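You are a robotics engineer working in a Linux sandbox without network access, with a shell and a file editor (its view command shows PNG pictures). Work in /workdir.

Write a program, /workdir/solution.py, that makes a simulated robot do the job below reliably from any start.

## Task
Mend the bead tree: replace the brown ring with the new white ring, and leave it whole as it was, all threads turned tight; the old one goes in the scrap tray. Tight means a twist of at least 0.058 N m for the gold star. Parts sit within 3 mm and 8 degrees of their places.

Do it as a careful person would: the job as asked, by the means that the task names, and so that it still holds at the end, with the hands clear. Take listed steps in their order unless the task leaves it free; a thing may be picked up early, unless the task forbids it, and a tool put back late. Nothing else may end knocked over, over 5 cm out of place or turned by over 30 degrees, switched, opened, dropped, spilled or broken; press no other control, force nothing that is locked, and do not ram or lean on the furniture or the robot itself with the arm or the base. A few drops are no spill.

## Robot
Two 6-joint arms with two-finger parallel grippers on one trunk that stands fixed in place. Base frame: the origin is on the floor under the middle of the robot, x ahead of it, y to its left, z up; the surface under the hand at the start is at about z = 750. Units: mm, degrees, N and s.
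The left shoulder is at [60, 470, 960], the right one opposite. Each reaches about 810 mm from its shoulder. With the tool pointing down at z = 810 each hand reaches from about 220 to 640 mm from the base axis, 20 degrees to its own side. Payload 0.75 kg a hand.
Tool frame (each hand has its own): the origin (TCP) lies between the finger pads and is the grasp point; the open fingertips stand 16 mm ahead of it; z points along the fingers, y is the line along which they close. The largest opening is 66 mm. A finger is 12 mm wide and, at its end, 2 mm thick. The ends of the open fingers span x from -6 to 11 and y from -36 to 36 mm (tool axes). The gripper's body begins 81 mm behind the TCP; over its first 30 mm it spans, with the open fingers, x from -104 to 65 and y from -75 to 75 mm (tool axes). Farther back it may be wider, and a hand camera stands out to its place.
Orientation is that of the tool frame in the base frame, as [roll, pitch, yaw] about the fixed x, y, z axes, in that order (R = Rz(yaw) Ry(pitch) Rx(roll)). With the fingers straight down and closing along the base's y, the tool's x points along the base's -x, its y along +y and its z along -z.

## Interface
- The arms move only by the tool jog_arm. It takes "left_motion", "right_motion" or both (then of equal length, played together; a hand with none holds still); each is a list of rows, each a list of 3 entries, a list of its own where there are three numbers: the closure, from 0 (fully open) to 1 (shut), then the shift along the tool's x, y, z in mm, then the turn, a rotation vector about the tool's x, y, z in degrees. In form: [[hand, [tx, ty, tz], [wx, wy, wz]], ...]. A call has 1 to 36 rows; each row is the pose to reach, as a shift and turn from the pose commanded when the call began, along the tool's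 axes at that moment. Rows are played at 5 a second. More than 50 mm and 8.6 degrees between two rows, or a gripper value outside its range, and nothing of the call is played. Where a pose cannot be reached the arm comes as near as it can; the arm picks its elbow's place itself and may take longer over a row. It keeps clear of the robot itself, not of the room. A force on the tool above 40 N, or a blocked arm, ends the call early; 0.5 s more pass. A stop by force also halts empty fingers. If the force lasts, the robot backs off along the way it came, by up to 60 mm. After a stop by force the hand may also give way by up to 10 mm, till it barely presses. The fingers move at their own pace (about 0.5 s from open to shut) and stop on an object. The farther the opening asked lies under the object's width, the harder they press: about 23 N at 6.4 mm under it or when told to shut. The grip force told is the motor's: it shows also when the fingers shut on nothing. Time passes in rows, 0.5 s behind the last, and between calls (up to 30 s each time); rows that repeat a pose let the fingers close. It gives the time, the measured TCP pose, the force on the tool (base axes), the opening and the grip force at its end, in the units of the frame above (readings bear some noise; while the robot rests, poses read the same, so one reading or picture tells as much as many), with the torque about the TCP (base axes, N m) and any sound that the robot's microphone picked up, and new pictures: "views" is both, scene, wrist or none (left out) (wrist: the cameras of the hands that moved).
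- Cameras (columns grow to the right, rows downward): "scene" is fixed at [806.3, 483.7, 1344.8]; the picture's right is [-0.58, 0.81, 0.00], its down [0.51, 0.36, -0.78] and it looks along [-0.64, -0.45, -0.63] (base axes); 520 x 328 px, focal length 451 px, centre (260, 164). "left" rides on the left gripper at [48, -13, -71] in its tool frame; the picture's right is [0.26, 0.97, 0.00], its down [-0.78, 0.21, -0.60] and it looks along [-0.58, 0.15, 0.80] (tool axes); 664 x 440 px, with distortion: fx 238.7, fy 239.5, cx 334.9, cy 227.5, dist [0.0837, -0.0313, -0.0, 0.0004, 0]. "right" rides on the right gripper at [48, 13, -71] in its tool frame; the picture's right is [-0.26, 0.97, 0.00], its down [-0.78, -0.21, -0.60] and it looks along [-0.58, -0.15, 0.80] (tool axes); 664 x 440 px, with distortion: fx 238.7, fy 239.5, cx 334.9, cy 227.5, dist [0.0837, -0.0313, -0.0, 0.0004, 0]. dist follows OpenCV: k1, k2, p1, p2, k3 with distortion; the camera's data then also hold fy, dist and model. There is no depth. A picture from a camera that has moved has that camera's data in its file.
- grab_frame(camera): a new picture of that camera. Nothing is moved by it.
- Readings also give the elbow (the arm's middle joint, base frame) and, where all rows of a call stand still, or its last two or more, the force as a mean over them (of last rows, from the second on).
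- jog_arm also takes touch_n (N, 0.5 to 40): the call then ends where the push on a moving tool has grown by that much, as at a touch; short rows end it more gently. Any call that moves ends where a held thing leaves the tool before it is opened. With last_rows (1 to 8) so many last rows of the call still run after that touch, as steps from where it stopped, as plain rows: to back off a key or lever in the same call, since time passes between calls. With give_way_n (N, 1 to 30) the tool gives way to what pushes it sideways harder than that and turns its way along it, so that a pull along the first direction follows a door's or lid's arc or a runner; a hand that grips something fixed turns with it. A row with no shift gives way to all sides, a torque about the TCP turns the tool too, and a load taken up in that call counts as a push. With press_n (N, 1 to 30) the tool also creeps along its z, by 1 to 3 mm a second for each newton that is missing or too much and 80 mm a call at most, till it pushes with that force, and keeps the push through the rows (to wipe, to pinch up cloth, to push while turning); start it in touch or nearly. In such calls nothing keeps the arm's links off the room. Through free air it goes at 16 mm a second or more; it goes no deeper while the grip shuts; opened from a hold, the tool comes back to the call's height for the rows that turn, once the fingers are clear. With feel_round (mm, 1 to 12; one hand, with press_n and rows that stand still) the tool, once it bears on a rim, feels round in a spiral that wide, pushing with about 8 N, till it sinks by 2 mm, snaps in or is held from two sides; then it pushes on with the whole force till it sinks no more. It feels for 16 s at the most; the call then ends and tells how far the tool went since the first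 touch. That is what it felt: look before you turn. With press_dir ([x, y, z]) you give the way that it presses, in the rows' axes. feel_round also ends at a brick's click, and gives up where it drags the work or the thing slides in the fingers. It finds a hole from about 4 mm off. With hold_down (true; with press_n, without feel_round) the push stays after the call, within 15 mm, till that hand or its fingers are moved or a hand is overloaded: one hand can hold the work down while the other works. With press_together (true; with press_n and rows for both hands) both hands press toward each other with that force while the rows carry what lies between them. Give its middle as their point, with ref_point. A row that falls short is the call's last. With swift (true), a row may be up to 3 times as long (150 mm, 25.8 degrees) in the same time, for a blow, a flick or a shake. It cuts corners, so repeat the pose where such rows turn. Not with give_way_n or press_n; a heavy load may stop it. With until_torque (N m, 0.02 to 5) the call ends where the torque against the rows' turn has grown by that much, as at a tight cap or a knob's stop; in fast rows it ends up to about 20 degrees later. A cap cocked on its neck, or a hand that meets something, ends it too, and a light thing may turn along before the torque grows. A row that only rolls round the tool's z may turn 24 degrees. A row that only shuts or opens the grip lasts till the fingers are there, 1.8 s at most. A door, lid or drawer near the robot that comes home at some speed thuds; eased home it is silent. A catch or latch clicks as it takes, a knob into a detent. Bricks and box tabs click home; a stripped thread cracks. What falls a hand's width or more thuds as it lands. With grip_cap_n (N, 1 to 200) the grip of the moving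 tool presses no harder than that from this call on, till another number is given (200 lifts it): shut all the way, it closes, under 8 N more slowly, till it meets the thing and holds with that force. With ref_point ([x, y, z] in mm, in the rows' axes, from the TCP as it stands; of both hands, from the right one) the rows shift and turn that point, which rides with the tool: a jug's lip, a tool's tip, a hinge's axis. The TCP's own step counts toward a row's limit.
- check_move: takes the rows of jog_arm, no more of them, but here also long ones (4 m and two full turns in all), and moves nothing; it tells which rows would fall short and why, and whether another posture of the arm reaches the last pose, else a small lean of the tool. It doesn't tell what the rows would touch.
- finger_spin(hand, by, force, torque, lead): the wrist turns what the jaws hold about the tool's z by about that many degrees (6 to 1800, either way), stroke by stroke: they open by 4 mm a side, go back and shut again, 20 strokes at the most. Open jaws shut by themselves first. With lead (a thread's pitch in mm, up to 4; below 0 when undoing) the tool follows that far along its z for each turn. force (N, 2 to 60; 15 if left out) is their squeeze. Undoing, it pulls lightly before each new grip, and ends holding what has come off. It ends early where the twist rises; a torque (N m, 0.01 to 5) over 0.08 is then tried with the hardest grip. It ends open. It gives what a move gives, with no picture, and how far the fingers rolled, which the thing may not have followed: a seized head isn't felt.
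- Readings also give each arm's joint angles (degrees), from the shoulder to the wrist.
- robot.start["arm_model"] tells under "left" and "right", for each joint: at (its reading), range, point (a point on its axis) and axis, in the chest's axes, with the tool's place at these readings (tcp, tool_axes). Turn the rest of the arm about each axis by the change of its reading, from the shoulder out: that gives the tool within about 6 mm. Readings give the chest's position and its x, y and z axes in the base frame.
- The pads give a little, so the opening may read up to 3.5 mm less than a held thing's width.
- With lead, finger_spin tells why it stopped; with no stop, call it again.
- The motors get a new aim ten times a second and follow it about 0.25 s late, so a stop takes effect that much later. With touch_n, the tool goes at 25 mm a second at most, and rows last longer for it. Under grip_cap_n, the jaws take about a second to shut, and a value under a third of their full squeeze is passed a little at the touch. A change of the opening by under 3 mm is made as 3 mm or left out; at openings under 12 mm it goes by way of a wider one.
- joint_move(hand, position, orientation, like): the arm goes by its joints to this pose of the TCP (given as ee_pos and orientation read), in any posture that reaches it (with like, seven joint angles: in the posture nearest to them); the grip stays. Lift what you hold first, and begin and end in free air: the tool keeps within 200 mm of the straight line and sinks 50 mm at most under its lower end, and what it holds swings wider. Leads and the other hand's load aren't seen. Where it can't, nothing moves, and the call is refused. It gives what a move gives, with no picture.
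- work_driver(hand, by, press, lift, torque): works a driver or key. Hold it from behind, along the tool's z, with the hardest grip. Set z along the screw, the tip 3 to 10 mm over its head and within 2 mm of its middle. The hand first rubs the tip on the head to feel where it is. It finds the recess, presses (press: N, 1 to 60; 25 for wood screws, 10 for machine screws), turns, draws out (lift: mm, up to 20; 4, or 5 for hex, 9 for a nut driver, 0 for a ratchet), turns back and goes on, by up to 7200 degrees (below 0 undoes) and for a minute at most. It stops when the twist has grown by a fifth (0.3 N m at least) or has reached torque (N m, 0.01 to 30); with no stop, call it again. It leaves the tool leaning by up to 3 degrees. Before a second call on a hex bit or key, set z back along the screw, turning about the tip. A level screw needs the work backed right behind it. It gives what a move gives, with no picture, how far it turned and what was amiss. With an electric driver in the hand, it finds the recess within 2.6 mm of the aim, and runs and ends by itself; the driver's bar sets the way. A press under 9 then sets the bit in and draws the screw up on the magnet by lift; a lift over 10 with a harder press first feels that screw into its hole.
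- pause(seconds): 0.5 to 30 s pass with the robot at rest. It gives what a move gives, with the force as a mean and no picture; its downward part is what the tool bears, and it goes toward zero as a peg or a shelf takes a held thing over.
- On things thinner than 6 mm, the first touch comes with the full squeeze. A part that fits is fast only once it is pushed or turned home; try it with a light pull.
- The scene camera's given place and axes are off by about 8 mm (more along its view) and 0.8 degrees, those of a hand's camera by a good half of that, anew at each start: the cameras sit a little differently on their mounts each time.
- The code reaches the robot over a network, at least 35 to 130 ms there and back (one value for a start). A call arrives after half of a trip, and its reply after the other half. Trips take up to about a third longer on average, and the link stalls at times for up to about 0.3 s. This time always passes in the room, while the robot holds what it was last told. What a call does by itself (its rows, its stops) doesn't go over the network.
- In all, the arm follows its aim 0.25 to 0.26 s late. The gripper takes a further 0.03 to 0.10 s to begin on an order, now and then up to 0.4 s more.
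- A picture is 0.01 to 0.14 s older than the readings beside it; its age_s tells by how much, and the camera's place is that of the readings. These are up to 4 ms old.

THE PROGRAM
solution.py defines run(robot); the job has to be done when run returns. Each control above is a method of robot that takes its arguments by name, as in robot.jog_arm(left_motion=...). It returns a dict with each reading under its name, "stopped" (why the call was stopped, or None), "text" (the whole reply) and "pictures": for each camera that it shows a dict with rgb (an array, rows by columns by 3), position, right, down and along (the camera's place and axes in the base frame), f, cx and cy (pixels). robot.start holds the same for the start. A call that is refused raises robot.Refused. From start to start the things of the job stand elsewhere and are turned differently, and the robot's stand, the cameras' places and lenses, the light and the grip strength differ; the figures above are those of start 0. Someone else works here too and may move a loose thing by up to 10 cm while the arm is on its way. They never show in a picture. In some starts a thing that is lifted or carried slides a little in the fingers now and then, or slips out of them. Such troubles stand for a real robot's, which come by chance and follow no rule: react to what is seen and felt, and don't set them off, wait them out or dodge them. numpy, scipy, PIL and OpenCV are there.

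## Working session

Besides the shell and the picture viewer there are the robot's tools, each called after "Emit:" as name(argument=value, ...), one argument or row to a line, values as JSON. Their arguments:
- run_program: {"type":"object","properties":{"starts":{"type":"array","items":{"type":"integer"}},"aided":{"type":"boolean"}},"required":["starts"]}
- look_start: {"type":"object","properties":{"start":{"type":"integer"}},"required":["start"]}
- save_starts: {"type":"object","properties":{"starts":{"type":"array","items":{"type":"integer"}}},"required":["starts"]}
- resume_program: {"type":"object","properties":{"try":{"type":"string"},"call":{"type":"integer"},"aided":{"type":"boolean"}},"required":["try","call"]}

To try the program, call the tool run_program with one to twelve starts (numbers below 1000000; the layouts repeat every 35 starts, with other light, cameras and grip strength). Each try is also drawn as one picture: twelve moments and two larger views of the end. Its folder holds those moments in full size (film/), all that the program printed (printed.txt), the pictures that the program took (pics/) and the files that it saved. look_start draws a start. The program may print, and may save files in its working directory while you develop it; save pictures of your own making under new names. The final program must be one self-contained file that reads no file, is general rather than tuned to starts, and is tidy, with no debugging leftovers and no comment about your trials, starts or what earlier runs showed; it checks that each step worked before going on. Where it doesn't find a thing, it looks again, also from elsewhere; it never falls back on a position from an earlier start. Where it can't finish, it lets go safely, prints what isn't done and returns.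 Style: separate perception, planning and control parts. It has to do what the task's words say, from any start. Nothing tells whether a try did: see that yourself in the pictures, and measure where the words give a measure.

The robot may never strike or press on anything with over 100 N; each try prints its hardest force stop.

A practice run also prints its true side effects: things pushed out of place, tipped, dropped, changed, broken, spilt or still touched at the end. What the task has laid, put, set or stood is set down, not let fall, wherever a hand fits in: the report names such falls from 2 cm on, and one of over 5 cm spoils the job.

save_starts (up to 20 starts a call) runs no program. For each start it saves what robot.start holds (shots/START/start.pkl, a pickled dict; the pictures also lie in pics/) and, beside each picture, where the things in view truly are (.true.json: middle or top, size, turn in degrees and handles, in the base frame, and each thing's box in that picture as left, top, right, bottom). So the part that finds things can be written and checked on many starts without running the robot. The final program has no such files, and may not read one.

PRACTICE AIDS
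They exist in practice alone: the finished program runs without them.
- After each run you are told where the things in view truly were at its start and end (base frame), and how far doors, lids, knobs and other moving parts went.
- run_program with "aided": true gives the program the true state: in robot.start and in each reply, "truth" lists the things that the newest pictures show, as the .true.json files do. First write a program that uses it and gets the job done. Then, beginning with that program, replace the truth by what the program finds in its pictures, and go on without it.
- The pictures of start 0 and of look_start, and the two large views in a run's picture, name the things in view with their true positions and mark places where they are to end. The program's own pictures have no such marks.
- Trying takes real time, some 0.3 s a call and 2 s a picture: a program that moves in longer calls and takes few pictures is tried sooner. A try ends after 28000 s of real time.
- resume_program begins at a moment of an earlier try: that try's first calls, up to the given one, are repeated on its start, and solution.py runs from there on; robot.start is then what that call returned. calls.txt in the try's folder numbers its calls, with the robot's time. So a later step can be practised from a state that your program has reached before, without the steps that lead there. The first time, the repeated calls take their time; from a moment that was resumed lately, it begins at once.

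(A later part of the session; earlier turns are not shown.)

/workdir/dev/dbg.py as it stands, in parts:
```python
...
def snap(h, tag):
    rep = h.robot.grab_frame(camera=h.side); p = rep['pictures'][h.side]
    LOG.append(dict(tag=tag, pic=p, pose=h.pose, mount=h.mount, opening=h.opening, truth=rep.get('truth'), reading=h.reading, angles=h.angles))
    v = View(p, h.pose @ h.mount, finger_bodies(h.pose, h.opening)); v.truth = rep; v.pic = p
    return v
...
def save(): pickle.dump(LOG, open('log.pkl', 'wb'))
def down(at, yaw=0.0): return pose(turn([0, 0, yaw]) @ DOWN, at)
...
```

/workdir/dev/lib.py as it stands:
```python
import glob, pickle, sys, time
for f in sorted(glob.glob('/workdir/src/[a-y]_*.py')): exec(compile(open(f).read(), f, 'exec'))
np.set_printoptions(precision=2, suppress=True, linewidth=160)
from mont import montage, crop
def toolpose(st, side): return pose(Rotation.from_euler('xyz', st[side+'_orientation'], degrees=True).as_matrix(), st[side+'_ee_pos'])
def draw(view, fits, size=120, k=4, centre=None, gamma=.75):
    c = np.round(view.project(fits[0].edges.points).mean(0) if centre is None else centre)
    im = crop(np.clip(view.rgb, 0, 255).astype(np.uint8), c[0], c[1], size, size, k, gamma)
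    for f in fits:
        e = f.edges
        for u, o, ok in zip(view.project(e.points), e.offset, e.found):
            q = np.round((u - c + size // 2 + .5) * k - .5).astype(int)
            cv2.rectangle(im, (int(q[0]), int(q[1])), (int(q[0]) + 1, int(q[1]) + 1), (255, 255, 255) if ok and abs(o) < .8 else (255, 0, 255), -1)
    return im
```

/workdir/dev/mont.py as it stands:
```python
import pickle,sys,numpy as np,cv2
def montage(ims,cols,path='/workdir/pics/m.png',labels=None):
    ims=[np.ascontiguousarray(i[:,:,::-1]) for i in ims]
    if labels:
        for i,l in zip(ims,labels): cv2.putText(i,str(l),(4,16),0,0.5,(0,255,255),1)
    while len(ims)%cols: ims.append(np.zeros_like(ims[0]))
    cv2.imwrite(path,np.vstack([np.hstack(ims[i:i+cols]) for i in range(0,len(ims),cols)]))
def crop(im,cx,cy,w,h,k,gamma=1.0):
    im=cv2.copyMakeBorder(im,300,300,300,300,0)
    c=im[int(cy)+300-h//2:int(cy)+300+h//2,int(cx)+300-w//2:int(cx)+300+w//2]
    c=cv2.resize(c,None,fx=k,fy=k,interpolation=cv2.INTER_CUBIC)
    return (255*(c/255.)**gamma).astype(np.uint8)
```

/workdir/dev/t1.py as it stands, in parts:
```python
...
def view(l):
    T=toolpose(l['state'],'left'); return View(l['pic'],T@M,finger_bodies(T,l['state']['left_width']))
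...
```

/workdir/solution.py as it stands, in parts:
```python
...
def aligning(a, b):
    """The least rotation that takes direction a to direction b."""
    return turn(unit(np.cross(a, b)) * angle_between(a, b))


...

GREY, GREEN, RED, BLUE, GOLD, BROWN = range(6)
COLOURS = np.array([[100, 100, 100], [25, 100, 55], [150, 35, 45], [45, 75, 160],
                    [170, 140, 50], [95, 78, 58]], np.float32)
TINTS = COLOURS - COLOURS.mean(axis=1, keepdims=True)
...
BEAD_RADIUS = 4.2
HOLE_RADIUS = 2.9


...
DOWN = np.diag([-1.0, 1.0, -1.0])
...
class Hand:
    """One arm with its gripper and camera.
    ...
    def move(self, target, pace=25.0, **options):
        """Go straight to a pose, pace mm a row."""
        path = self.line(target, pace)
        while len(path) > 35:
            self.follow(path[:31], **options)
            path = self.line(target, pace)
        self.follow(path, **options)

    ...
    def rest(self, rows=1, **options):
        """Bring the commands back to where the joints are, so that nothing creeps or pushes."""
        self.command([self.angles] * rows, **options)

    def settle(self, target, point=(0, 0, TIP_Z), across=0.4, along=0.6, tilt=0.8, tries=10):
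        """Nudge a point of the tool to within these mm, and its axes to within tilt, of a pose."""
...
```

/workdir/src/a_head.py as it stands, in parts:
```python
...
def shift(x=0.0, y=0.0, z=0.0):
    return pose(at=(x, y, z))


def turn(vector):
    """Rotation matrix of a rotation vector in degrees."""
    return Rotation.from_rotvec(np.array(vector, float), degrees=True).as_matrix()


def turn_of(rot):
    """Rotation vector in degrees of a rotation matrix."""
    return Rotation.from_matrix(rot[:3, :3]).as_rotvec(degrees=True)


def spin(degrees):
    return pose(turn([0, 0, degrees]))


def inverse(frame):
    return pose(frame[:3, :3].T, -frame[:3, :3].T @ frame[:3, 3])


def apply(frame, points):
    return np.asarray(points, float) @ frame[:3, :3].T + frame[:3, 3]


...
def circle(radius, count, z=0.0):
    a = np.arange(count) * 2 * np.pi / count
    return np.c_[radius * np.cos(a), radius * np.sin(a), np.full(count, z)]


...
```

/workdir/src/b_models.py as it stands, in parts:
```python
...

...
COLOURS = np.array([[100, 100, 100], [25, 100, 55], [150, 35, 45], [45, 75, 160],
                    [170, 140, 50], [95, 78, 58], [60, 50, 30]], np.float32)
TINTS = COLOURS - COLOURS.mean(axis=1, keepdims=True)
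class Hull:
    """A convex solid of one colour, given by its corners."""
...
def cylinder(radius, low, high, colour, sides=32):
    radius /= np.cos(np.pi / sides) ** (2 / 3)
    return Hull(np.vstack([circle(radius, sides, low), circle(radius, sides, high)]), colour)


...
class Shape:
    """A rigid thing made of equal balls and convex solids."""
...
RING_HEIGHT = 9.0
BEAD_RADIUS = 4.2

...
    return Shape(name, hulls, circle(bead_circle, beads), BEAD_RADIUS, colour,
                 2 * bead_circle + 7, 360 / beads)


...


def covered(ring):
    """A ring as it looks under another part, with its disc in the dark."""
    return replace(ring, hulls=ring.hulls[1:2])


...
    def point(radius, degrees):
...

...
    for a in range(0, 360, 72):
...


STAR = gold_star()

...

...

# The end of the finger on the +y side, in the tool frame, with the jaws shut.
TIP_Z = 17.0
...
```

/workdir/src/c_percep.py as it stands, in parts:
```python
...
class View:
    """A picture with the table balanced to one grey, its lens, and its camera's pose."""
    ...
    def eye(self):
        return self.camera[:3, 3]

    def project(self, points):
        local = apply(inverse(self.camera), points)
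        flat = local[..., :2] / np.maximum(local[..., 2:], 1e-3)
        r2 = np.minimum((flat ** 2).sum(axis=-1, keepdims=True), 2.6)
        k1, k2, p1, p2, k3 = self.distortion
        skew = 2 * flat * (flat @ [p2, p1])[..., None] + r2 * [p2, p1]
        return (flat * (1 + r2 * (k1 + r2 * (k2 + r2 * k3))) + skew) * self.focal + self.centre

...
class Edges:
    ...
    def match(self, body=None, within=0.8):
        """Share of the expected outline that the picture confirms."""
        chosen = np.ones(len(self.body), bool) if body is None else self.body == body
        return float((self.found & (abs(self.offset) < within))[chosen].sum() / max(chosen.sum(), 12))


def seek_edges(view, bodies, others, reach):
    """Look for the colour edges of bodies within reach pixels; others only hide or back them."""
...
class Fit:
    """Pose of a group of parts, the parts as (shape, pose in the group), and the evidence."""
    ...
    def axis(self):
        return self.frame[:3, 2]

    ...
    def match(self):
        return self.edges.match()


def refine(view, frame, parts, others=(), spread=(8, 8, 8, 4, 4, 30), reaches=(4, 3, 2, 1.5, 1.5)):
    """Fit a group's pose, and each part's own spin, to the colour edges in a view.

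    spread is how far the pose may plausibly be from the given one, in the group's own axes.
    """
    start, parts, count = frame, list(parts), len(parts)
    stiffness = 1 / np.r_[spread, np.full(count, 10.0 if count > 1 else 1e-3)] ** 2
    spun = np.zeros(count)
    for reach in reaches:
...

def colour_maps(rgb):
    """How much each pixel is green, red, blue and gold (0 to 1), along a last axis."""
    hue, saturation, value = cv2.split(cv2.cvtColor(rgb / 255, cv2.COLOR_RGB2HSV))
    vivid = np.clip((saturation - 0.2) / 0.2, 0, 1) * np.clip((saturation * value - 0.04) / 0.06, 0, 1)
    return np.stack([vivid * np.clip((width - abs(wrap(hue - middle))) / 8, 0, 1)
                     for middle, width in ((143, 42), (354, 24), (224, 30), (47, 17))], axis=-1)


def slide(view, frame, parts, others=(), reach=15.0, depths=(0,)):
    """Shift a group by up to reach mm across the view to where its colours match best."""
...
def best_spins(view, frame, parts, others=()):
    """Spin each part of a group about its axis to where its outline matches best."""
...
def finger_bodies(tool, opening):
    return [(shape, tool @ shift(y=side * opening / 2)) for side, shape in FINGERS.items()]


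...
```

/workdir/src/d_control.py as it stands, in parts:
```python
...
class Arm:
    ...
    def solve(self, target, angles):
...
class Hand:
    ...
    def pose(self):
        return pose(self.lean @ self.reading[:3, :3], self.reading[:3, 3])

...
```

View /workdir/pics/m.png

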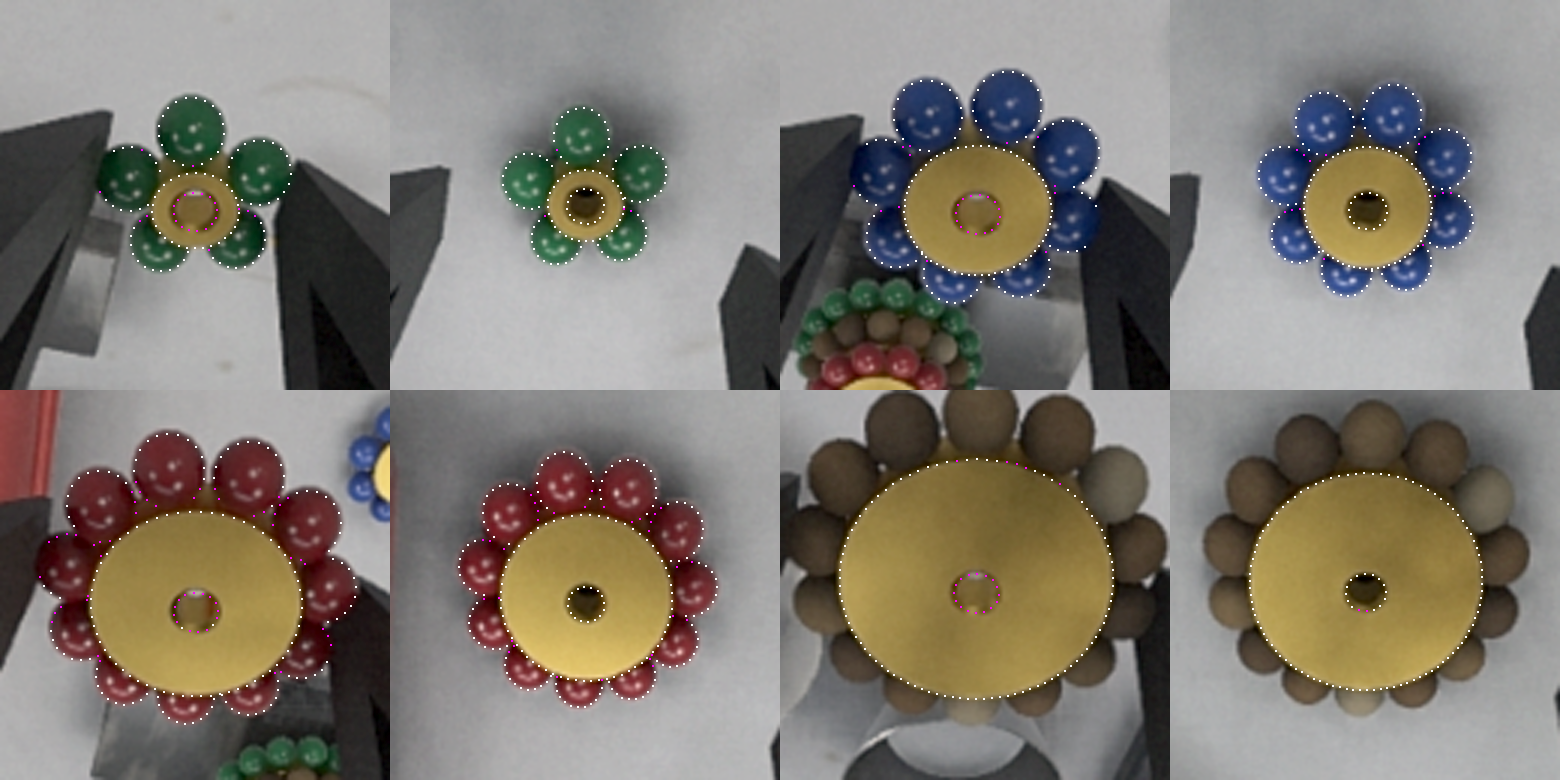

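```bash
cd /workdir; python3 - <<'E'
s=open('src/b_models.py').read()
a=s.index('def bead_ring'); b=s.index('# The end of the finger')
s=s[:a]+'''def bead_ring(name, beads, bead_circle, colour):
    """A ring about its middle: beads round a gold disc whose wall looks dark."""
    top, disc = RING_HEIGHT / 2, bead_circle - 3.33
    hulls = [cylinder(disc, top - 0.1, top, GOLD), cylinder(disc - 0.1, -top, top - 0.1, DULL, 16)]
    return Shape(name, hulls, circle(bead_circle, beads), BEAD_RADIUS, colour,
                 2 * bead_circle + 7, 360 / beads)


BASE_RING = bead_ring("large green ring", 17, 24.93, GREEN)
BROWN_RING = bead_ring("brown ring", 14, 20.93, BROWN)
WHITE_RING = bead_ring("white ring", 14, 20.93, GREY)
RED_RING = bead_ring("red ring", 11, 16.93, RED)
BLUE_RING = bead_ring("blue ring", 8, 12.9, BLUE)
TOP_RING = bead_ring("small green ring", 5, 9.16, GREEN)


def covered(ring):
    """A ring as it looks under another part, with its disc in the dark."""
    return replace(ring, hulls=ring.hulls[1:2])


def gold_star():
    """The star about the middle of its foot: a domed hub, and a plate in the x-z plane."""
    def point(radius, degrees):
        return [radius * np.sin(np.radians(degrees)), 18.7 + radius * np.cos(np.radians(degrees))]

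    dome = [circle(6.5 * np.cos(a), 24, 8.3 + 5.8 * np.sin(a)) for a in np.radians([0, 20, 40, 60])]
    hulls = [Hull(np.vstack([circle(6.5, 24)] + dome), GOLD)]
    for a in range(0, 360, 72):
        kite = [point(-1.0, a), point(8.2, a - 36), point(14.6, a), point(8.2, a + 36)]
        hulls.append(Hull(np.array([[x, y, z] for x, z in kite for y in (-2.7, 2.7)]), GOLD))
    return Shape("gold star", hulls, width=6.0, period=180.0)


STAR = gold_star()

# Heights on the tree, from the middle of its lowest ring.
TABLE_LEVEL = -38.5
STAR_SEAT = 40.5
ROD_TOP = 47.5

ROD = Shape("rod", [cylinder(1.7, 4.5, ROD_TOP - 7, GOLD, 12),
                    Hull(np.vstack([circle(1.9, 12, ROD_TOP - 7), circle(1.9, 12, ROD_TOP - 1),
                                    circle(1.2, 12, ROD_TOP)]), GOLD)])

'''+s[b:]
s=s.replace("GREY, GREEN, RED, BLUE, GOLD, BROWN = range(6)","GREY, GREEN, RED, BLUE, GOLD, BROWN, DULL = range(7)").replace("[170, 140, 50], [95, 78, 58]]","[170, 140, 50], [95, 78, 58], [60, 50, 30]]").replace("HOLE_RADIUS = 2.9\n","")
open('src/b_models.py','w').write(s)
E
cd dev; cat > fit_rod.py <<'E'
from lib import *
from scipy.optimize import minimize
L=pickle.load(open('/workdir/runs/011_start1/log.pkl','rb'))
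D={e['tag']:e for e in L}
def V(t):
    e=D[t]; return View(e['pic'], e['pose']@e['mount'], finger_bodies(e['pose'],e['opening']))
ALL = [BASE_RING, BROWN_RING, RED_RING, BLUE_RING, TOP_RING]
def stack(rings, star=None):
    parts = [(covered(s) if (i < len(rings) - 1 or star is not None) else s, shift(z=9 * i)) for i, s in enumerate(rings)]
    if star is not None: parts.append((STAR, shift(z=40.5) @ spin(star)))
    return parts
ims=[]
for tag,n in [('over small green bead ring',5),('at small green bead ring',5),('over blue bead ring',4),('at blue bead ring',4),('over red bead ring',3),('at red bead ring',3),('over brown ring',2),('at brown ring',2),('rod',1),('rod side',1)]:
    v=V(tag); parts=stack(ALL[:n]); f=shift(395,73,784.5)@spin(-90)
    f=slide(v,f,parts,reach=8); parts=best_spins(v,f,parts); r=refine(v,f,parts)
    q=refine(v,r.frame,r.parts+[(ROD,np.eye(4))],spread=(4,4,4,2,2,10))
    tp=[t for t in D[tag]['truth'] if t['name']=='large green bead ring'][0]['centre']
    print(tag,r.at,np.degrees(r.axis[:2]),'%.2f'%r.match,'| tip',apply(r.frame,[0,0,ROD_TOP]),'| with rod',apply(q.frame,[0,0,ROD_TOP]),np.degrees(q.axis[:2]),'%.2f'%q.match,'rod %.2f'%q.edges.match(n),tp)
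    ims.append(draw(v,[q],130,3))
montage(ims,4)
E
python3 fit_rod.py
```

```text
over small green bead ring [394.91  73.83 784.23] [1.51 0.38] 0.72 | tip [396.16  74.15 831.71] | with rod [396.16  74.15 831.71] [1.52 0.39] 0.72 rod 0.00 [393.0, 68.0, 788.0]
at small green bead ring [394.83  74.02 784.46] [1.81 0.51] 0.70 | tip [396.33  74.45 831.93] | with rod [396.34  74.44 831.95] [1.82 0.51] 0.70 rod 0.17 [393.0, 68.0, 788.0]
over blue bead ring [395.29  73.53 784.52] [1.5  0.35] 0.72 | tip [396.53  73.82 832.01] | with rod [396.52  73.83 831.97] [1.47 0.34] 0.72 rod 0.08 [393.0, 68.0, 788.0]
at blue bead ring [395.05  73.98 784.55] [1.84 0.34] 0.70 | tip [396.58  74.27 832.02] | with rod [396.58  74.27 832.  ] [1.84 0.35] 0.70 rod 0.15 [393.0, 68.0, 788.0]
over red bead ring [394.57  73.6  783.94] [0.47 0.36] 0.78 | tip [394.96  73.9  831.44] | with rod [394.98  73.91 831.45] [0.52 0.38] 0.78 rod 0.25 [392.0, 68.0, 788.0]
at red bead ring [394.94  73.96 784.75] [0.75 0.28] 0.69 | tip [395.56  74.19 832.24] | with rod [395.59  73.97 832.28] [ 0.81 -0.02] 0.69 rod 0.47 [392.0, 68.0, 788.0]
over brown ring [394.56  72.49 784.25] [ 0.52 -0.32] 0.80 | tip [394.99  72.23 831.75] | with rod [395.11  72.36 831.76] [ 0.67 -0.14] 0.80 rod 0.58 [392.0, 67.0, 788.0]
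at brown ring [394.81  72.97 784.78] [ 0.91 -0.17] 0.71 | tip [395.57  72.84 832.27] | with rod [395.49  73.09 832.3 ] [0.82 0.17] 0.75 rod 1.00 [392.0, 67.0, 788.0]
rod [394.1   71.95 783.81] [-0.13  0.17] 0.89 | tip [394.    72.09 831.31] | with rod [394.5   72.18 831.55] [0.56 0.31] 0.91 rod 0.25 [392.0, 66.0, 788.0]
rod side [395.58  73.15 783.94] [0.19 0.14] 0.90 | tip [395.73  73.26 831.44] | with rod [395.89  72.95 831.54] [ 0.44 -0.2 ] 0.93 rod 0.98 [392.0, 66.0, 788.0]
```

View /workdir/pics/m.png

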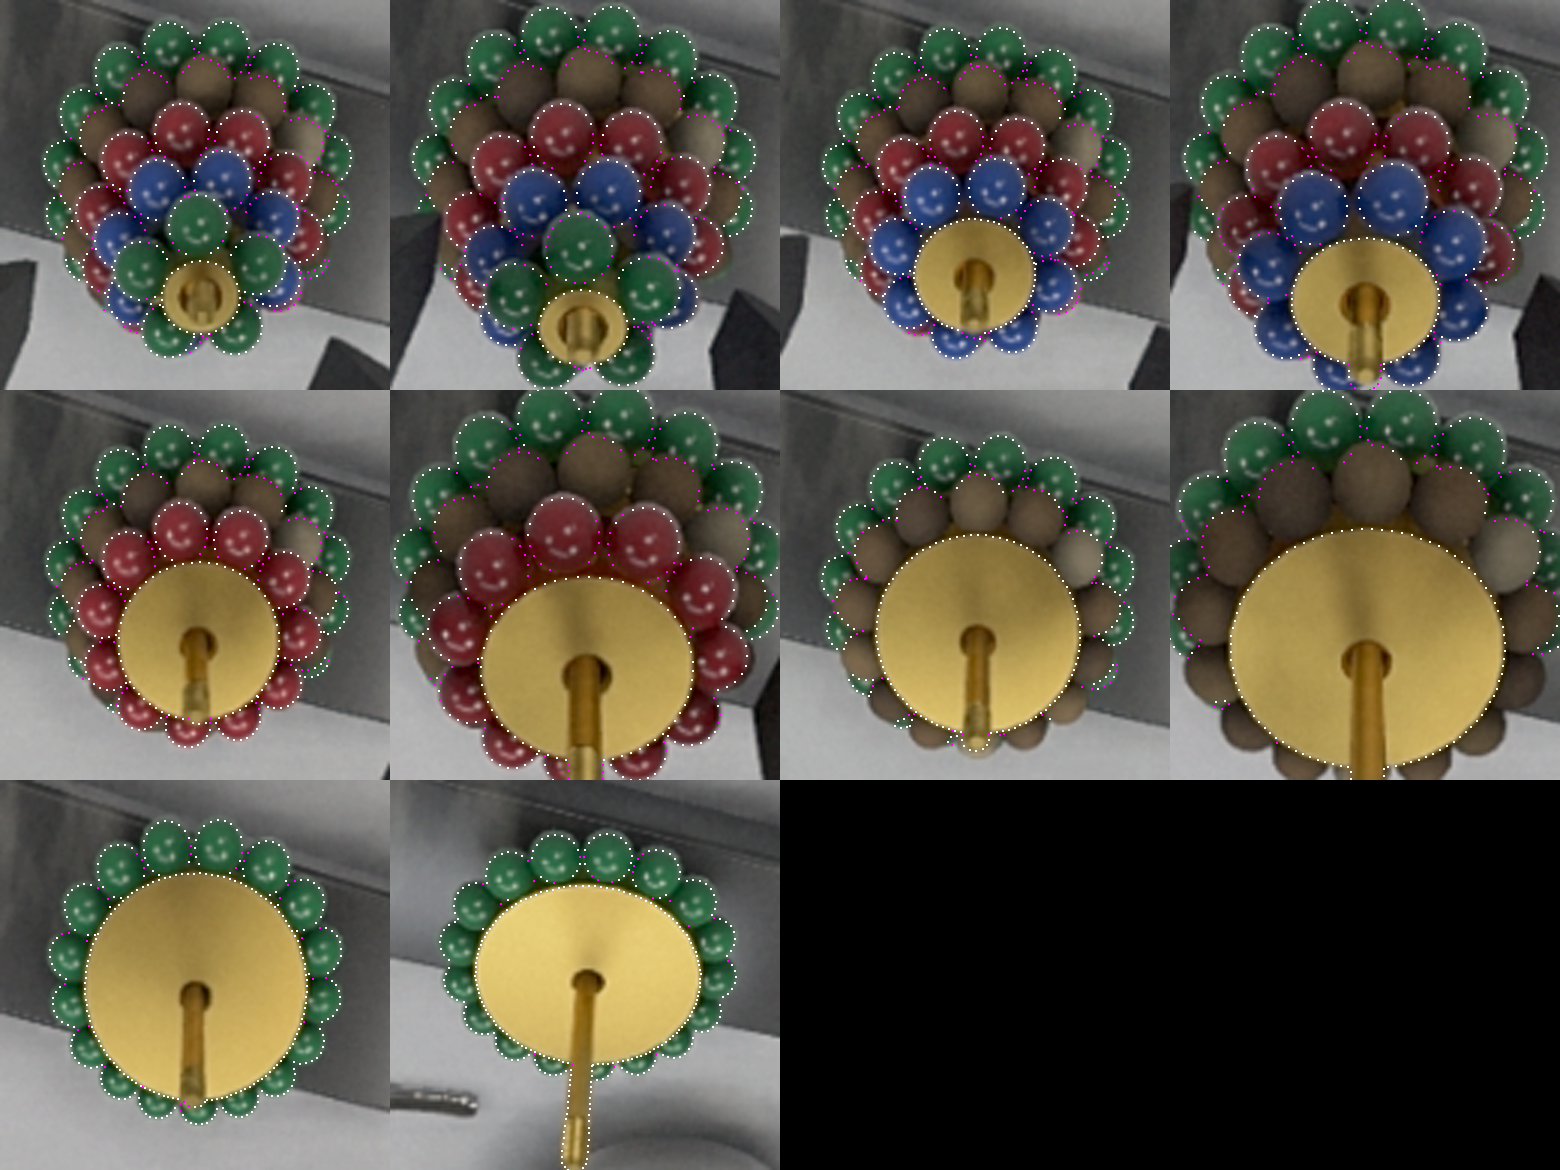

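```bash
cd /workdir; python3 - <<'E'
s=open('src/c_percep.py').read()
a=s.index('def refine('); b=s.index('def colour_maps')
s=s[:a]+'''def refine(view, frame, parts, others=(), spread=(8, 8, 8, 4, 4, 30), play=0.0, reaches=(4, 3, 2, 1.5, 1.5)):
    """Fit a group's pose, and each part's own spin and sideways play, to the colour edges in a view.

    spread is how far the pose may plausibly be from the given one, in the group's own axes;
    play is the same for the parts' places in the group, one number or one for each.
    """
    start, parts, count = frame, list(parts), len(parts)
    play = np.broadcast_to(play, count)
    slack = np.r_[spread, np.c_[play, play, np.full(count, 10.0 * (count > 1))].ravel()]
    stiffness = 1 / np.maximum(slack, 1e-3) ** 2
    own = np.zeros(3 * count)
    for reach in reaches:
        edges = seek_edges(view, [(shape, frame @ place) for shape, place in parts], others, reach)
        points, normals, body, offset = (a[edges.found] for a in (
            edges.points, edges.normals, edges.body, edges.offset))
        if len(points) < 8:
            break
        axes, pixels = frame[:3, :3].T, view.project(points)
        pull = np.stack([((view.project(points + 0.01 * a) - pixels) * normals).sum(axis=1)
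                         for a in axes], axis=1) / 0.01
        twist = np.radians(np.cross(apply(inverse(frame), points), pull))
        each = (body[:, None] == np.arange(count))[..., None] * np.c_[pull[:, :2], twist[:, 2]][:, None]
        jacobian = np.c_[pull, twist, each.reshape(len(points), -1)]
        moved = inverse(start) @ frame
        drift, step = np.r_[moved[:3, 3], turn_of(moved), own], np.zeros(len(slack))
        for scale in (reach, reach / 2, reach / 3, reach / 4, reach / 4):
            weight = 4 / (1 + ((jacobian @ step - offset) / scale) ** 2)
            step = np.linalg.solve(jacobian.T @ (jacobian * weight[:, None]) + np.diag(stiffness),
                                   jacobian.T @ (weight * offset) - stiffness * drift)
        frame = frame @ pose(turn(step[3:6]), step[:3])
        parts = [(shape, shift(x, y) @ place @ spin(a))
                 for (shape, place), (x, y, a) in zip(parts, step[6:].reshape(-1, 3))]
        own += step[6:]
    return Fit(frame, parts, seek_edges(view, [(s, frame @ p) for s, p in parts], others, 1.5))


'''+s[b:]
open('src/c_percep.py','w').write(s)
s=open('dev/fit_rod.py').read()
s=s.replace("r=refine(v,f,parts)","r=refine(v,f,parts,play=.6)").replace("spread=(4,4,4,2,2,10))","spread=(4,4,4,2,2,10),play=[.6]*n+[0])").replace(",tp)",",'\\n    ',np.array([b[:2,3] for _,b in q.bodies]).ravel())")
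open('dev/fit_rod.py','w').write(s)
E
cd dev; python3 fit_rod.py; grep -n grab_frame ../runs/011_start1/calls.txt | tail -12
```

```text
over small green bead ring [394.84  73.76 784.21] [1.39 0.56] 0.78 | tip [395.99  74.22 831.7 ] | with rod [395.99  74.26 831.7 ] [1.37 0.64] 0.77 rod 0.00 
     [394.92  73.87 394.49  73.77 395.54  73.94 395.66  74.01 395.79  74.07 394.85  73.73]
at small green bead ring [394.9   73.97 784.4 ] [1.4  0.64] 0.73 | tip [396.06  74.51 831.88] | with rod [395.8   74.4  831.86] [1.12 0.55] 0.73 rod 0.42 
     [394.9   74.05 394.53  74.03 395.59  74.16 395.75  74.26 396.05  74.37 394.87  73.94]
over blue bead ring [395.44  73.5  784.32] [0.63 0.49] 0.79 | tip [395.96  73.91 831.82] | with rod [395.8   73.81 831.8 ] [0.47 0.41] 0.79 rod 0.25 
     [395.36  73.59 394.95  73.5  395.99  73.65 396.1   73.71 395.41  73.47]
at blue bead ring [395.16  73.96 784.39] [1.08 0.42] 0.74 | tip [396.06  74.31 831.88] | with rod [395.71  74.01 831.83] [0.88 0.26] 0.75 rod 0.67 
     [395.15  74.03 394.74  73.94 395.79  74.09 396.09  74.19 394.99  73.79]
over red bead ring [394.35  73.56 783.99] [0.87 0.49] 0.81 | tip [395.07  73.97 831.49] | with rod [395.24  73.72 831.51] [0.98 0.38] 0.82 rod 0.42 
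     [394.6   73.62 394.14  73.55 394.68  73.71 394.42  73.41]
at red bead ring [394.78  73.94 784.75] [0.86 0.25] 0.75 | tip [395.5   74.15 832.25] | with rod [395.65  73.67 832.27] [0.92 0.18] 0.77 rod 0.95 
     [394.95  73.96 394.57  73.89 395.15  74.06 394.89  73.52]
over brown ring [394.36  72.37 784.53] [1.33 1.16] 0.80 | tip [395.47  73.33 832.01] | with rod [395.1   72.45 831.96] [1.11 0.77] 0.80 rod 0.67 
     [394.53  72.59 394.49  72.35 394.18  71.82]
at brown ring [394.76  72.94 784.87] [0.9  0.51] 0.74 | tip [395.51  73.35 832.37] | with rod [395.36  73.15 832.34] [0.83 0.44] 0.76 rod 0.96 
     [394.77  73.08 394.92  72.88 394.67  72.79]
rod [394.1   71.95 783.81] [-0.14  0.17] 0.89 | tip [393.99  72.09 831.31] | with rod [394.89  71.94 831.41] [0.22 0.17] 0.90 rod 0.42 
     [394.06  71.94 394.71  71.8 ]
rod side [395.57  73.15 783.94] [0.19 0.13] 0.90 | tip [395.73  73.26 831.44] | with rod [396.06  72.99 831.51] [0.29 0.09] 0.93 rod 1.00 
     [395.52  73.12 395.82  72.91]
221:221 242.7 s grab_frame
223:223 246.6 s grab_frame
225:225 248.6 s grab_frame
233:233 257.3 s grab_frame
239:239 263.5 s grab_frame
250:250 272.6 s grab_frame
252:252 274.0 s grab_frame
254:254 278.5 s grab_frame
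256:256 280.5 s grab_frame
264:264 289.2 s grab_frame
268:268 294.1 s grab_frame
270:270 295.4 s grab_frame
```

```bash
cd /workdir; cat > dev/mkres.py <<'E'
"""mkres.py run tag script : builds solution.py with the hand state of a logged snap embedded"""
import sys,pickle,base64,glob,numpy as np
run,tag,script=sys.argv[1:4]
L=pickle.load(open(f'/workdir/runs/{run}/log.pkl','rb')); e=[x for x in L if x['tag']==tag][-1]
s=int(run.split('start')[1]); st=pickle.load(open(f'/workdir/shots/{s}/start.pkl','rb'))
state=dict(model={k:st[k] for k in ('arm_model','chest position')},mount=e['mount'].tolist(),lean=(e['pose'][:3,:3]@e['reading'][:3,:3].T).tolist(),opening=e['opening'])
src=''.join(open(f).read() for f in sorted(glob.glob('/workdir/src/[a-y]_*.py')))+open('/workdir/dev/dbg.py').read()
src+='\nSTATE=%r\n'%state+'''
def resumed(robot, closure):
    robot.start.update(STATE['model']); h = Hand(robot, 'left'); h.mount = np.array(STATE['mount']); h.lean = np.array(STATE['lean']); h.closure = closure
    return h
'''+open('/workdir/dev/'+script).read()
open('/workdir/solution.py','w').write(src); compile(src,'s','exec')
E
cat > dev/e9.py <<'E'
def run(robot):
    try: go(robot)
    finally: save()
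def go(robot):
    h = resumed(robot, 1.0)
    ring = BROWN_RING; parts = [(ring, np.eye(4))]
    h.move(down([360, 73, 858]), 10); h.rest(); v = snap(h, 'side')
    held = refine(v, h.pose @ shift(2.5, 0, 14.5) @ pose(DOWN), parts, spread=(3, 3, 3, 3, 3, .1)); inhand = inverse(h.pose) @ held.frame
    print('in hand', inhand[:3, 3], np.degrees(inhand[:2, 2]), held.match)
    tp = [(BASE_RING, shift(-.35, .1)), (ROD, np.eye(4))]
    f = slide(v, shift(395, 73, 784.3) @ spin(-90), tp, held.bodies, reach=8); tree = refine(v, f, best_spins(v, f, tp, held.bodies), held.bodies, spread=(4, 4, 4, 1, 1, 10))
    print('tree', tree.at, np.degrees(tree.axis[:2]), tree.match)
    tree.parts[0] = (BASE_RING, shift(*(tree.frame[:3, :3].T @ [-.35, .1, 0])) @ pose(tree.parts[0][1][:3, :3]))
    def measure(tag):
        nonlocal held, tree, inhand
        v = snap(h, tag)
        held = refine(v, h.pose @ inhand, parts, tree.bodies, spread=(1, 1, 1, 2, 2, .1), reaches=(2, 1.5)); inhand = inverse(h.pose) @ held.frame
        tree = refine(v, tree.frame, tree.parts, held.bodies, spread=(3, 3, 1, .5, .5, 10), reaches=(3, 2, 1.5))
        rel = tree.frame[:3, :3] @ (apply(inverse(tree.frame), apply(held.frame, [0, 0, -4.5])) - [0, 0, ROD_TOP])
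        return rel
    def target(off, z):
        want = apply(tree.frame, [0, 0, ROD_TOP + 4.5 + z]) + [*off, 0]
        P = down([0, 0, 0]); P[:3, :3] = aligning(P[:3, :3] @ inhand[:3, 2], tree.axis) @ P[:3, :3]
        return shift(*(want - apply(P, inhand[:3, 3]))) @ P
    for off in [(0, 0), (1, 0), (-1, 0), (0, 1), (0, -1), (2, 0), (-2, 0), (0, 2), (0, -2), (3, 0), (-3, 0), (0, 3), (0, -3)]:
        h.move(target(off, 8), 8); h.move(target(off, 4), 2)
        for i in range(2):
            measure('a'); ok = h.settle(target(off, 2.5), inhand[:3, 3], across=.3, along=1)
        print('off', off, ok, 'before', measure('before'), 'tree', tree.at, np.degrees(tree.axis[:2]), '%.2f %.2f' % (tree.match, held.match), 'inhand', inhand[:3, 3])
        for z in (.5, -1.5, -3.5, -5.5):
            goal = target(off, z); goal[2, 3] = max(goal[2, 3], h.pose[2, 3] - 2.5)
            h.move(goal, 1); print('    ', measure('down %s %s' % (off, z)), h.force, tree.at)
        h.move(shift(z=12) @ h.pose, 3)
E
python3 dev/mkres.py 011_start1 'lift brown ring' e9.py
```

```text
(no output)
```

Emit:
resume_program(
  try="runs/011_start1",
  call=254,
  aided=true,
)

```text
start 1: the program ran to its end; ended at 511 s after 322 calls; force stops 0; side effects: tree worn is still touched; picture: runs/012_start1/film.png
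truly, at the start (base frame, mm): large green bead ring middle [390.0, 70.0, 788.0], turned -90.0 degrees; white ring middle [250.0, 236.0, 754.0], turned 118.0 degrees; red bead ring middle [390.0, 70.0, 806.0], turned -90.0 degrees; blue bead ring middle [390.0, 70.0, 815.0], turned -90.0 degrees; small green bead ring middle [390.0, 70.0, 824.0], turned -90.0 degrees; gold star middle [390.0, 70.0, 845.0], turned -90.0 degrees; brown ring middle [390.0, 70.0, 797.0], turned -90.0 degrees; scrap tray top [310.0, -80.0, 754.0], turned -90.0 degrees; tare key middle [494.0, 309.0, 768.0], slid to -0.0 (shut 0.0, open 2.0); scrap tray middle [310.0, -80.0, 760.0], turned -90.0 degrees; black marble plinth middle [390.0, 70.0, 793.0], turned -90.0 degrees; steel weighing cup middle [560.0, 225.0, 770.0], turned -90.0 degrees; bead sorting dish middle [520.0, 120.0, 763.0], turned -90.0 degrees; gram scale middle [548.0, 350.0, 761.0], turned -90.0 degrees; bead spoon middle [485.0, -20.0, 757.0], turned -85.0 degrees; big-eye needle middle [634.0, -67.0, 860.0], turned -120.0 degrees
truly, at the end (base frame, mm): large green bead ring middle [392.0, 66.0, 788.0], turned -91.0 degrees; white ring middle [250.0, 236.0, 754.0], turned 118.0 degrees; red bead ring middle [286.0, -9.0, 754.0], turned -90.0 degrees; blue bead ring middle [289.0, 69.0, 754.0], turned -93.0 degrees; small green bead ring middle [289.0, 140.0, 754.0], turned -91.0 degrees; gold star middle [352.0, 190.0, 766.0], turned -91.0 degrees; brown ring middle [391.0, 63.0, 851.0], turned -90.0 degrees; scrap tray top [314.0, -94.0, 754.0], turned -91.0 degrees; black marble plinth middle [392.0, 67.0, 793.0], turned -91.0 degrees; bead sorting dish middle [520.0, 120.0, 763.0], turned -90.0 degrees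; bead spoon middle [485.0, -20.0, 757.0], turned -85.0 degrees; scrap tray middle [314.0, -94.0, 760.0], turned -91.0 degrees; steel weighing cup middle [560.0, 225.0, 770.0], turned -90.0 degrees; big-eye needle middle [634.0, -67.0, 860.0], turned -120.0 degrees; pearl stringing needle middle [642.0, -61.0, 831.0], turned -120.0 degrees; tare key middle [494.0, 309.0, 768.0], slid to -0.0 (shut 0.0, open 2.0)
truly, parts that move: tare key slides from 0 (shut) to 2 (open) mm: -0 at the start, -0 to -0 on the way, -0 at the end
77  0.67] [-4.8  8.1  2.3] [394.29  73.03 784.22]
     [-1.55  0.28 -0.1 ] [-7.2  9.   3.9] [394.37  72.85 783.97]
     [-1.51 -1.11 -0.25] [-8.   7.5  0.5] [394.44  72.85 784.35]
off (0, 2) True before [-0.25  1.9   2.35] tree [394.46  72.53 784.09] [-1.97 -0.18] 0.84 0.63 inhand [ 2.11  0.27 15.06]
     [0.37 2.61 1.46] [-6.6 10.6  0.2] [394.63  72.92 784.36]
     [-0.94  1.73  0.07] [-0.5  1.2  3.7] [394.8   72.92 784.15]
     [ 0.6   1.18 -1.29] [ 0.8 -1.9  1.3] [394.82  72.7  784.42]
     [ 1.11  1.12 -2.4 ] [-9.7  9.4  1.2] [394.22  72.27 784.51]
off (0, -2) True before [-0.01 -2.15  2.73] tree [394.1   72.51 784.21] [-2.37 -0.2 ] 0.81 0.57 inhand [ 2.14  0.27 14.82]
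     [ 1.62 -2.27  2.41] [  9.9 -10.5  -0.9] [393.97  72.62 784.39]
     [ 0.24 -2.85  0.05] [ 12.7 -13.   -2.1] [394.07  72.52 784.37]
     [ 0.4  -1.54 -1.31] [ 7.  -8.7  3.4] [394.07  72.55 783.83]
     [ 0.28 -3.34 -0.88] [-8.1  9.2  2.9] [394.06  72.77 784.15]
off (3, 0) False before [2.99 0.06 2.71] tree [393.98  72.56 784.05] [-2.39 -0.21] 0.85 0.57 inhand [ 2.16  0.28 14.4 ]
     [ 3.34 -0.58  0.64] [-9.4 11.3  0. ] [393.97  72.17 784.46]
     [ 3.77 -1.05 -0.29] [ 4.  -5.8  2.4] [393.92  72.26 783.93]
     [ 2.18  1.02 -4.28] [ 0.1 -0.9  3.1] [394.02  72.34 784.59]
     [ 2.27  0.11 -6.21] [-11.2  14.1   0.9] [394.52  72.42 784.65]
off (-3, 0) True before [-2.94 -0.24  2.75] tree [394.89  72.12 784.51] [-2.61 -0.29] 0.76 0.56 inhand [ 2.2   0.27 14.35]
     [-1.27 -0.13  1.79] [ 11.5 -12.3  -2.9] [395.01  72.48 784.53]
     [-2.42 -1.03  0.31] [ 11.1 -11.5  -2.2] [394.73  72.21 784.59]
     [-2.37 -0.59 -1.54] [ 1.1 -2.7  1.5] [394.98  72.14 784.28]
     [-1.99 -1.18 -0.73] [-10.4   9.9   2.1] [394.82  72.09 784.65]
off (0, 3) True before [-0.21  2.97  2.38] tree [394.42  71.7  784.68] [-2.67 -0.41] 0.77 0.57 inhand [ 2.2   0.28 14.31]
     [-0.19  2.52  1.69] [-11.2  10.9   0.3] [394.59  71.95 784.7 ]
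     [ 0.79  2.32 -1.13] [-2.6  2.4  4.5] [394.63  72.01 784.98]
     [ 1.25  1.72 -2.42] [ 1.  -3.2  3.4] [394.57  71.76 785.16]
     [ 1.22  1.68 -2.38] [-10.4  10.5   0.8] [394.44  71.85 785.17]
off (0, -3) True before [ 0.12 -3.13  3.03] tree [394.37  71.95 784.54] [-2.73 -0.17] 0.75 0.56 inhand [ 2.29  0.26 14.06]
     [ 0.52 -3.57  1.11] [-8.6  9.2  0.2] [394.65  71.77 784.65]
     [ 1.44 -4.91  0.87] [  9.  -12.1  -1.5] [394.2   71.84 784.96]
     [ 1.24 -4.39 -0.77] [ 10.  -13.1  -1.1] [394.29  71.89 785.08]
     [ 1.66 -4.09 -0.44] [ 1.  -0.1  9.1] [394.34  72.03 784.88]
```

```bash
cd /workdir; head -42 runs/012_start1/printed.txt | cut -c1-170; cd dev; cat > t2.py <<'E'
from lib import *
L=pickle.load(open('/workdir/runs/012_start1/log.pkl','rb'))
sel=[L[0]]+[e for e in L if e['tag'].endswith('-5.5')][:11]
montage([crop(e['pic']['rgb'],335,185,130,190,2,.7) for e in sel],6,labels=[e['tag'] for e in sel])
for e in L[1:22]: print(e['tag'], e['pose'][:3,3], np.degrees(e['pose'][:2,2]), e['angles'])
E
python3 t2.py
```

```text
in hand [ 2.08  0.28 15.26] [-0.75  0.83] 1.0
tree [398.43  69.54 785.9 ] [0. 0.] 0.0
off (0, 0) True before [0.21 0.23 3.17] tree [394.73  71.98 784.23] [-1.38 -0.2 ] 0.87 0.67 inhand [ 2.07  0.28 15.28]
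     [ 1.62 -0.16  0.56] [ 10.8 -13.6  -2.2] [395.06  72.07 784.14]
     [ 1.15  0.26 -1.87] [ 3.3 -2.6  2.6] [395.05  72.31 784.12]
     [ 1.03  0.45 -3.44] [ 2.8 -2.1  3.4] [394.9   72.31 784.35]
     [ 1.65 -0.7  -1.61] [-8.3 10.5  1.2] [394.96  72.15 784.19]
off (1, 0) True before [0.43 0.3  3.08] tree [395.27  72.19 784.16] [-1.74  0.02] 0.85 0.66 inhand [ 2.11  0.27 15.22]
     [ 2.13  0.89 -0.88] [ 3.3 -3.7  2.8] [394.94  72.24 784.06]
     [ 1.09 -0.66  0.51] [-8.  12.5  0.4] [395.24  71.98 784.11]
     [ 1.51 -0.83 -1.54] [ 2.1 -1.7  2.2] [395.18  72.24 784.15]
     [ 1.07  0.54 -5.62] [ 10.1 -14.   -2.3] [395.03  72.3  784.21]
off (-1, 0) True before [-1.83 -0.33  2.75] tree [395.22  72.62 784.09] [-1.86 -0.17] 0.82 0.66 inhand [ 2.1   0.27 15.22]
     [-0.48  1.22  0.06] [-3.4  5.3  1.3] [395.1   72.51 784.15]
     [-0.41 -0.82 -0.16] [-8.3 11.   2.9] [395.15  72.4  784.06]
     [-0.52 -0.44 -0.35] [-5.3  7.6  1.1] [395.14  72.55 784.16]
     [-0.34 -0.33 -0.65] [-4.6  7.8  1.5] [395.16  72.48 784.28]
off (0, 1) False before [0.48 0.29 2.99] tree [395.05  72.37 784.07] [-1.92 -0.1 ] 0.86 0.65 inhand [ 2.12  0.27 15.2 ]
     [ 0.42  1.54 -0.34] [-2.3  5.5  1.1] [395.35  72.61 784.23]
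     [0.82 0.03 0.  ] [-9.6 10.8  0.6] [395.23  72.42 784.33]
     [ 0.82  0.62 -1.06] [  9.9 -10.4  -2.1] [395.18  72.57 784.17]
     [ 1.04  0.65 -3.37] [-1.7  2.   2.2] [395.27  72.6  784.07]
off (0, -1) True before [-0.25 -0.58  1.85] tree [394.78  72.68 784.72] [-2.   -0.13] 0.85 0.66 inhand [ 2.11  0.27 15.2 ]
     [ 0.93 -0.04  0.11] [-0.9  2.7  2.4] [394.41  73.59 784.33]
     [ 0.73 -0.03 -1.36] [ 1.  -0.6  2.5] [394.72  73.56 784.08]
     [ 1.04 -0.8  -2.37] [-3.5  6.1  1.6] [394.44  73.39 784.11]
     [ 1.12 -0.3  -2.79] [-5.9  8.9  1.5] [394.36  73.12 784.15]
off (2, 0) True before [2.15 0.26 2.43] tree [394.07  72.91 784.1 ] [-1.75 -0.1 ] 0.88 0.66 inhand [ 2.12  0.26 15.12]
     [ 1.48 -0.86  1.6 ] [-0.3 -0.6  3.6] [394.26  72.94 784.22]
     [ 0.92  0.06 -2.4 ] [ 1.4 -3.1  2.4] [394.34  72.92 784.4 ]
     [ 2.65  0.12 -1.34] [-9.8 10.2  0.5] [394.44  72.73 784.29]
     [ 1.78 -0.49 -2.9 ] [-1.8  1.2  2.5] [394.17  72.89 784.48]
off (-2, 0) True before [-2.01  0.15  1.71] tree [394.22  73.05 784.12] [-1.83 -0.14] 0.81 0.64 inhand [ 2.12  0.26 15.12]
     [-1.76 -0.08  1.73] [-6.   7.3 -0.7] [394.26  73.07 784.18]
     [-1.38 -0.77  0.67] [-4.8  8.1  2.3] [394.29  73.03 784.22]
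     [-1.55  0.28 -0.1 ] [-7.2  9.   3.9] [394.37  72.85 783.97]
     [-1.51 -1.11 -0.25] [-8.   7.5  0.5] [394.44  72.85 784.35]
off (0, 2) True before [-0.25  1.9   2.35] tree [394.46  72.53 784.09] [-1.97 -0.18] 0.84 0.63 inhand [ 2.11  0.27 15.06]
     [0.37 2.61 1.46] [-6.6 10.6  0.2] [394.63  72.92 784.36]
     [-0.94  1.73  0.07] [-0.5  1.2  3.7] [394.8   72.92 784.15]
     [ 0.6   1.18 -1.29] [ 0.8 -1.9  1.3] [394.82  72.7  784.42]
     [ 1.11  1.12 -2.4 ] [-9.7  9.4  1.2] [394.22  72.27 784.51]
a [400.9  68.7 856.5] [0.83 0.76] [50.19 42.63 63.69 -1.44 76.1  50.61]
a [395.1  71.9 853.1] [1.24 0.96] [50.62 41.48 66.5  -1.91 74.39 51.12]
before [395.5  71.5 854.7] [1.23 0.96] [50.62 41.47 66.22 -1.91 74.65 51.21]
down (0, 0) 0.5 [396.8  71.4 852. ] [2.34 0.76] [50.8  41.18 67.29 -2.7  73.02 51.6 ]
down (0, 0) -1.5 [396.3  72.1 849.5] [2.44 0.76] [50.82 41.12 67.9  -2.79 72.41 51.69]
down (0, 0) -3.5 [396.   72.3 848.2] [2.44 0.76] [50.83 41.16 68.11 -2.79 72.15 51.7 ]
down (0, 0) -5.5 [396.7  71.1 849.8] [2.53 0.66] [50.84 41.21 67.68 -2.78 72.4  51.75]
a [394.5  73.6 851.8] [1.94 1.26] [50.86 41.   67.67 -2.72 73.48 51.58]
a [396.2  71.5 854.1] [2.24 0.86] [50.84 41.03 67.14 -2.68 73.44 51.61]
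before [395.7  72.  854.5] [2.15 0.85] [50.82 40.91 67.29 -2.6  73.5  51.39]
down (1, 0) 0.5 [396.8  72.6 850.5] [2.74 0.85] [50.85 41.   67.93 -3.09 72.42 51.71]
down (1, 0) -1.5 [396.3  70.9 851.9] [2.23 0.66] [50.83 41.19 67.28 -2.57 73.01 51.7 ]
down (1, 0) -3.5 [396.7  71.  849.9] [2.43 0.76] [50.87 41.34 67.41 -2.79 72.7  51.81]
down (1, 0) -5.5 [396.2  72.4 845.9] [2.34 0.46] [50.72 41.22 68.42 -2.56 71.62 51.52]
a [396.3  71.8 857. ] [2.63 0.66] [50.86 40.51 67.51 -2.83 73.22 51.8 ]
a [394.   72.2 853.9] [2.13 0.56] [50.88 40.53 68.09 -2.41 72.88 51.7 ]
before [393.2  71.7 854.1] [2.33 0.76] [51.07 40.51 68.1  -2.64 72.91 51.93]
down (-1, 0) 0.5 [394.3  73.1 851.5] [2.83 1.06] [51.12 40.56 68.57 -3.31 72.31 52.18]
down (-1, 0) -1.5 [394.4  71.1 851.2] [2.73 0.56] [51.1  40.72 68.29 -2.9  72.16 52.1 ]
down (-1, 0) -3.5 [394.4  71.5 851.1] [2.65 0.75] [51.1  40.74 68.28 -2.99 72.29 51.87]
down (-1, 0) -5.5 [394.6  71.5 850.9] [2.74 0.76] [51.11 40.81 68.2  -3.07 72.29 52.09]
```

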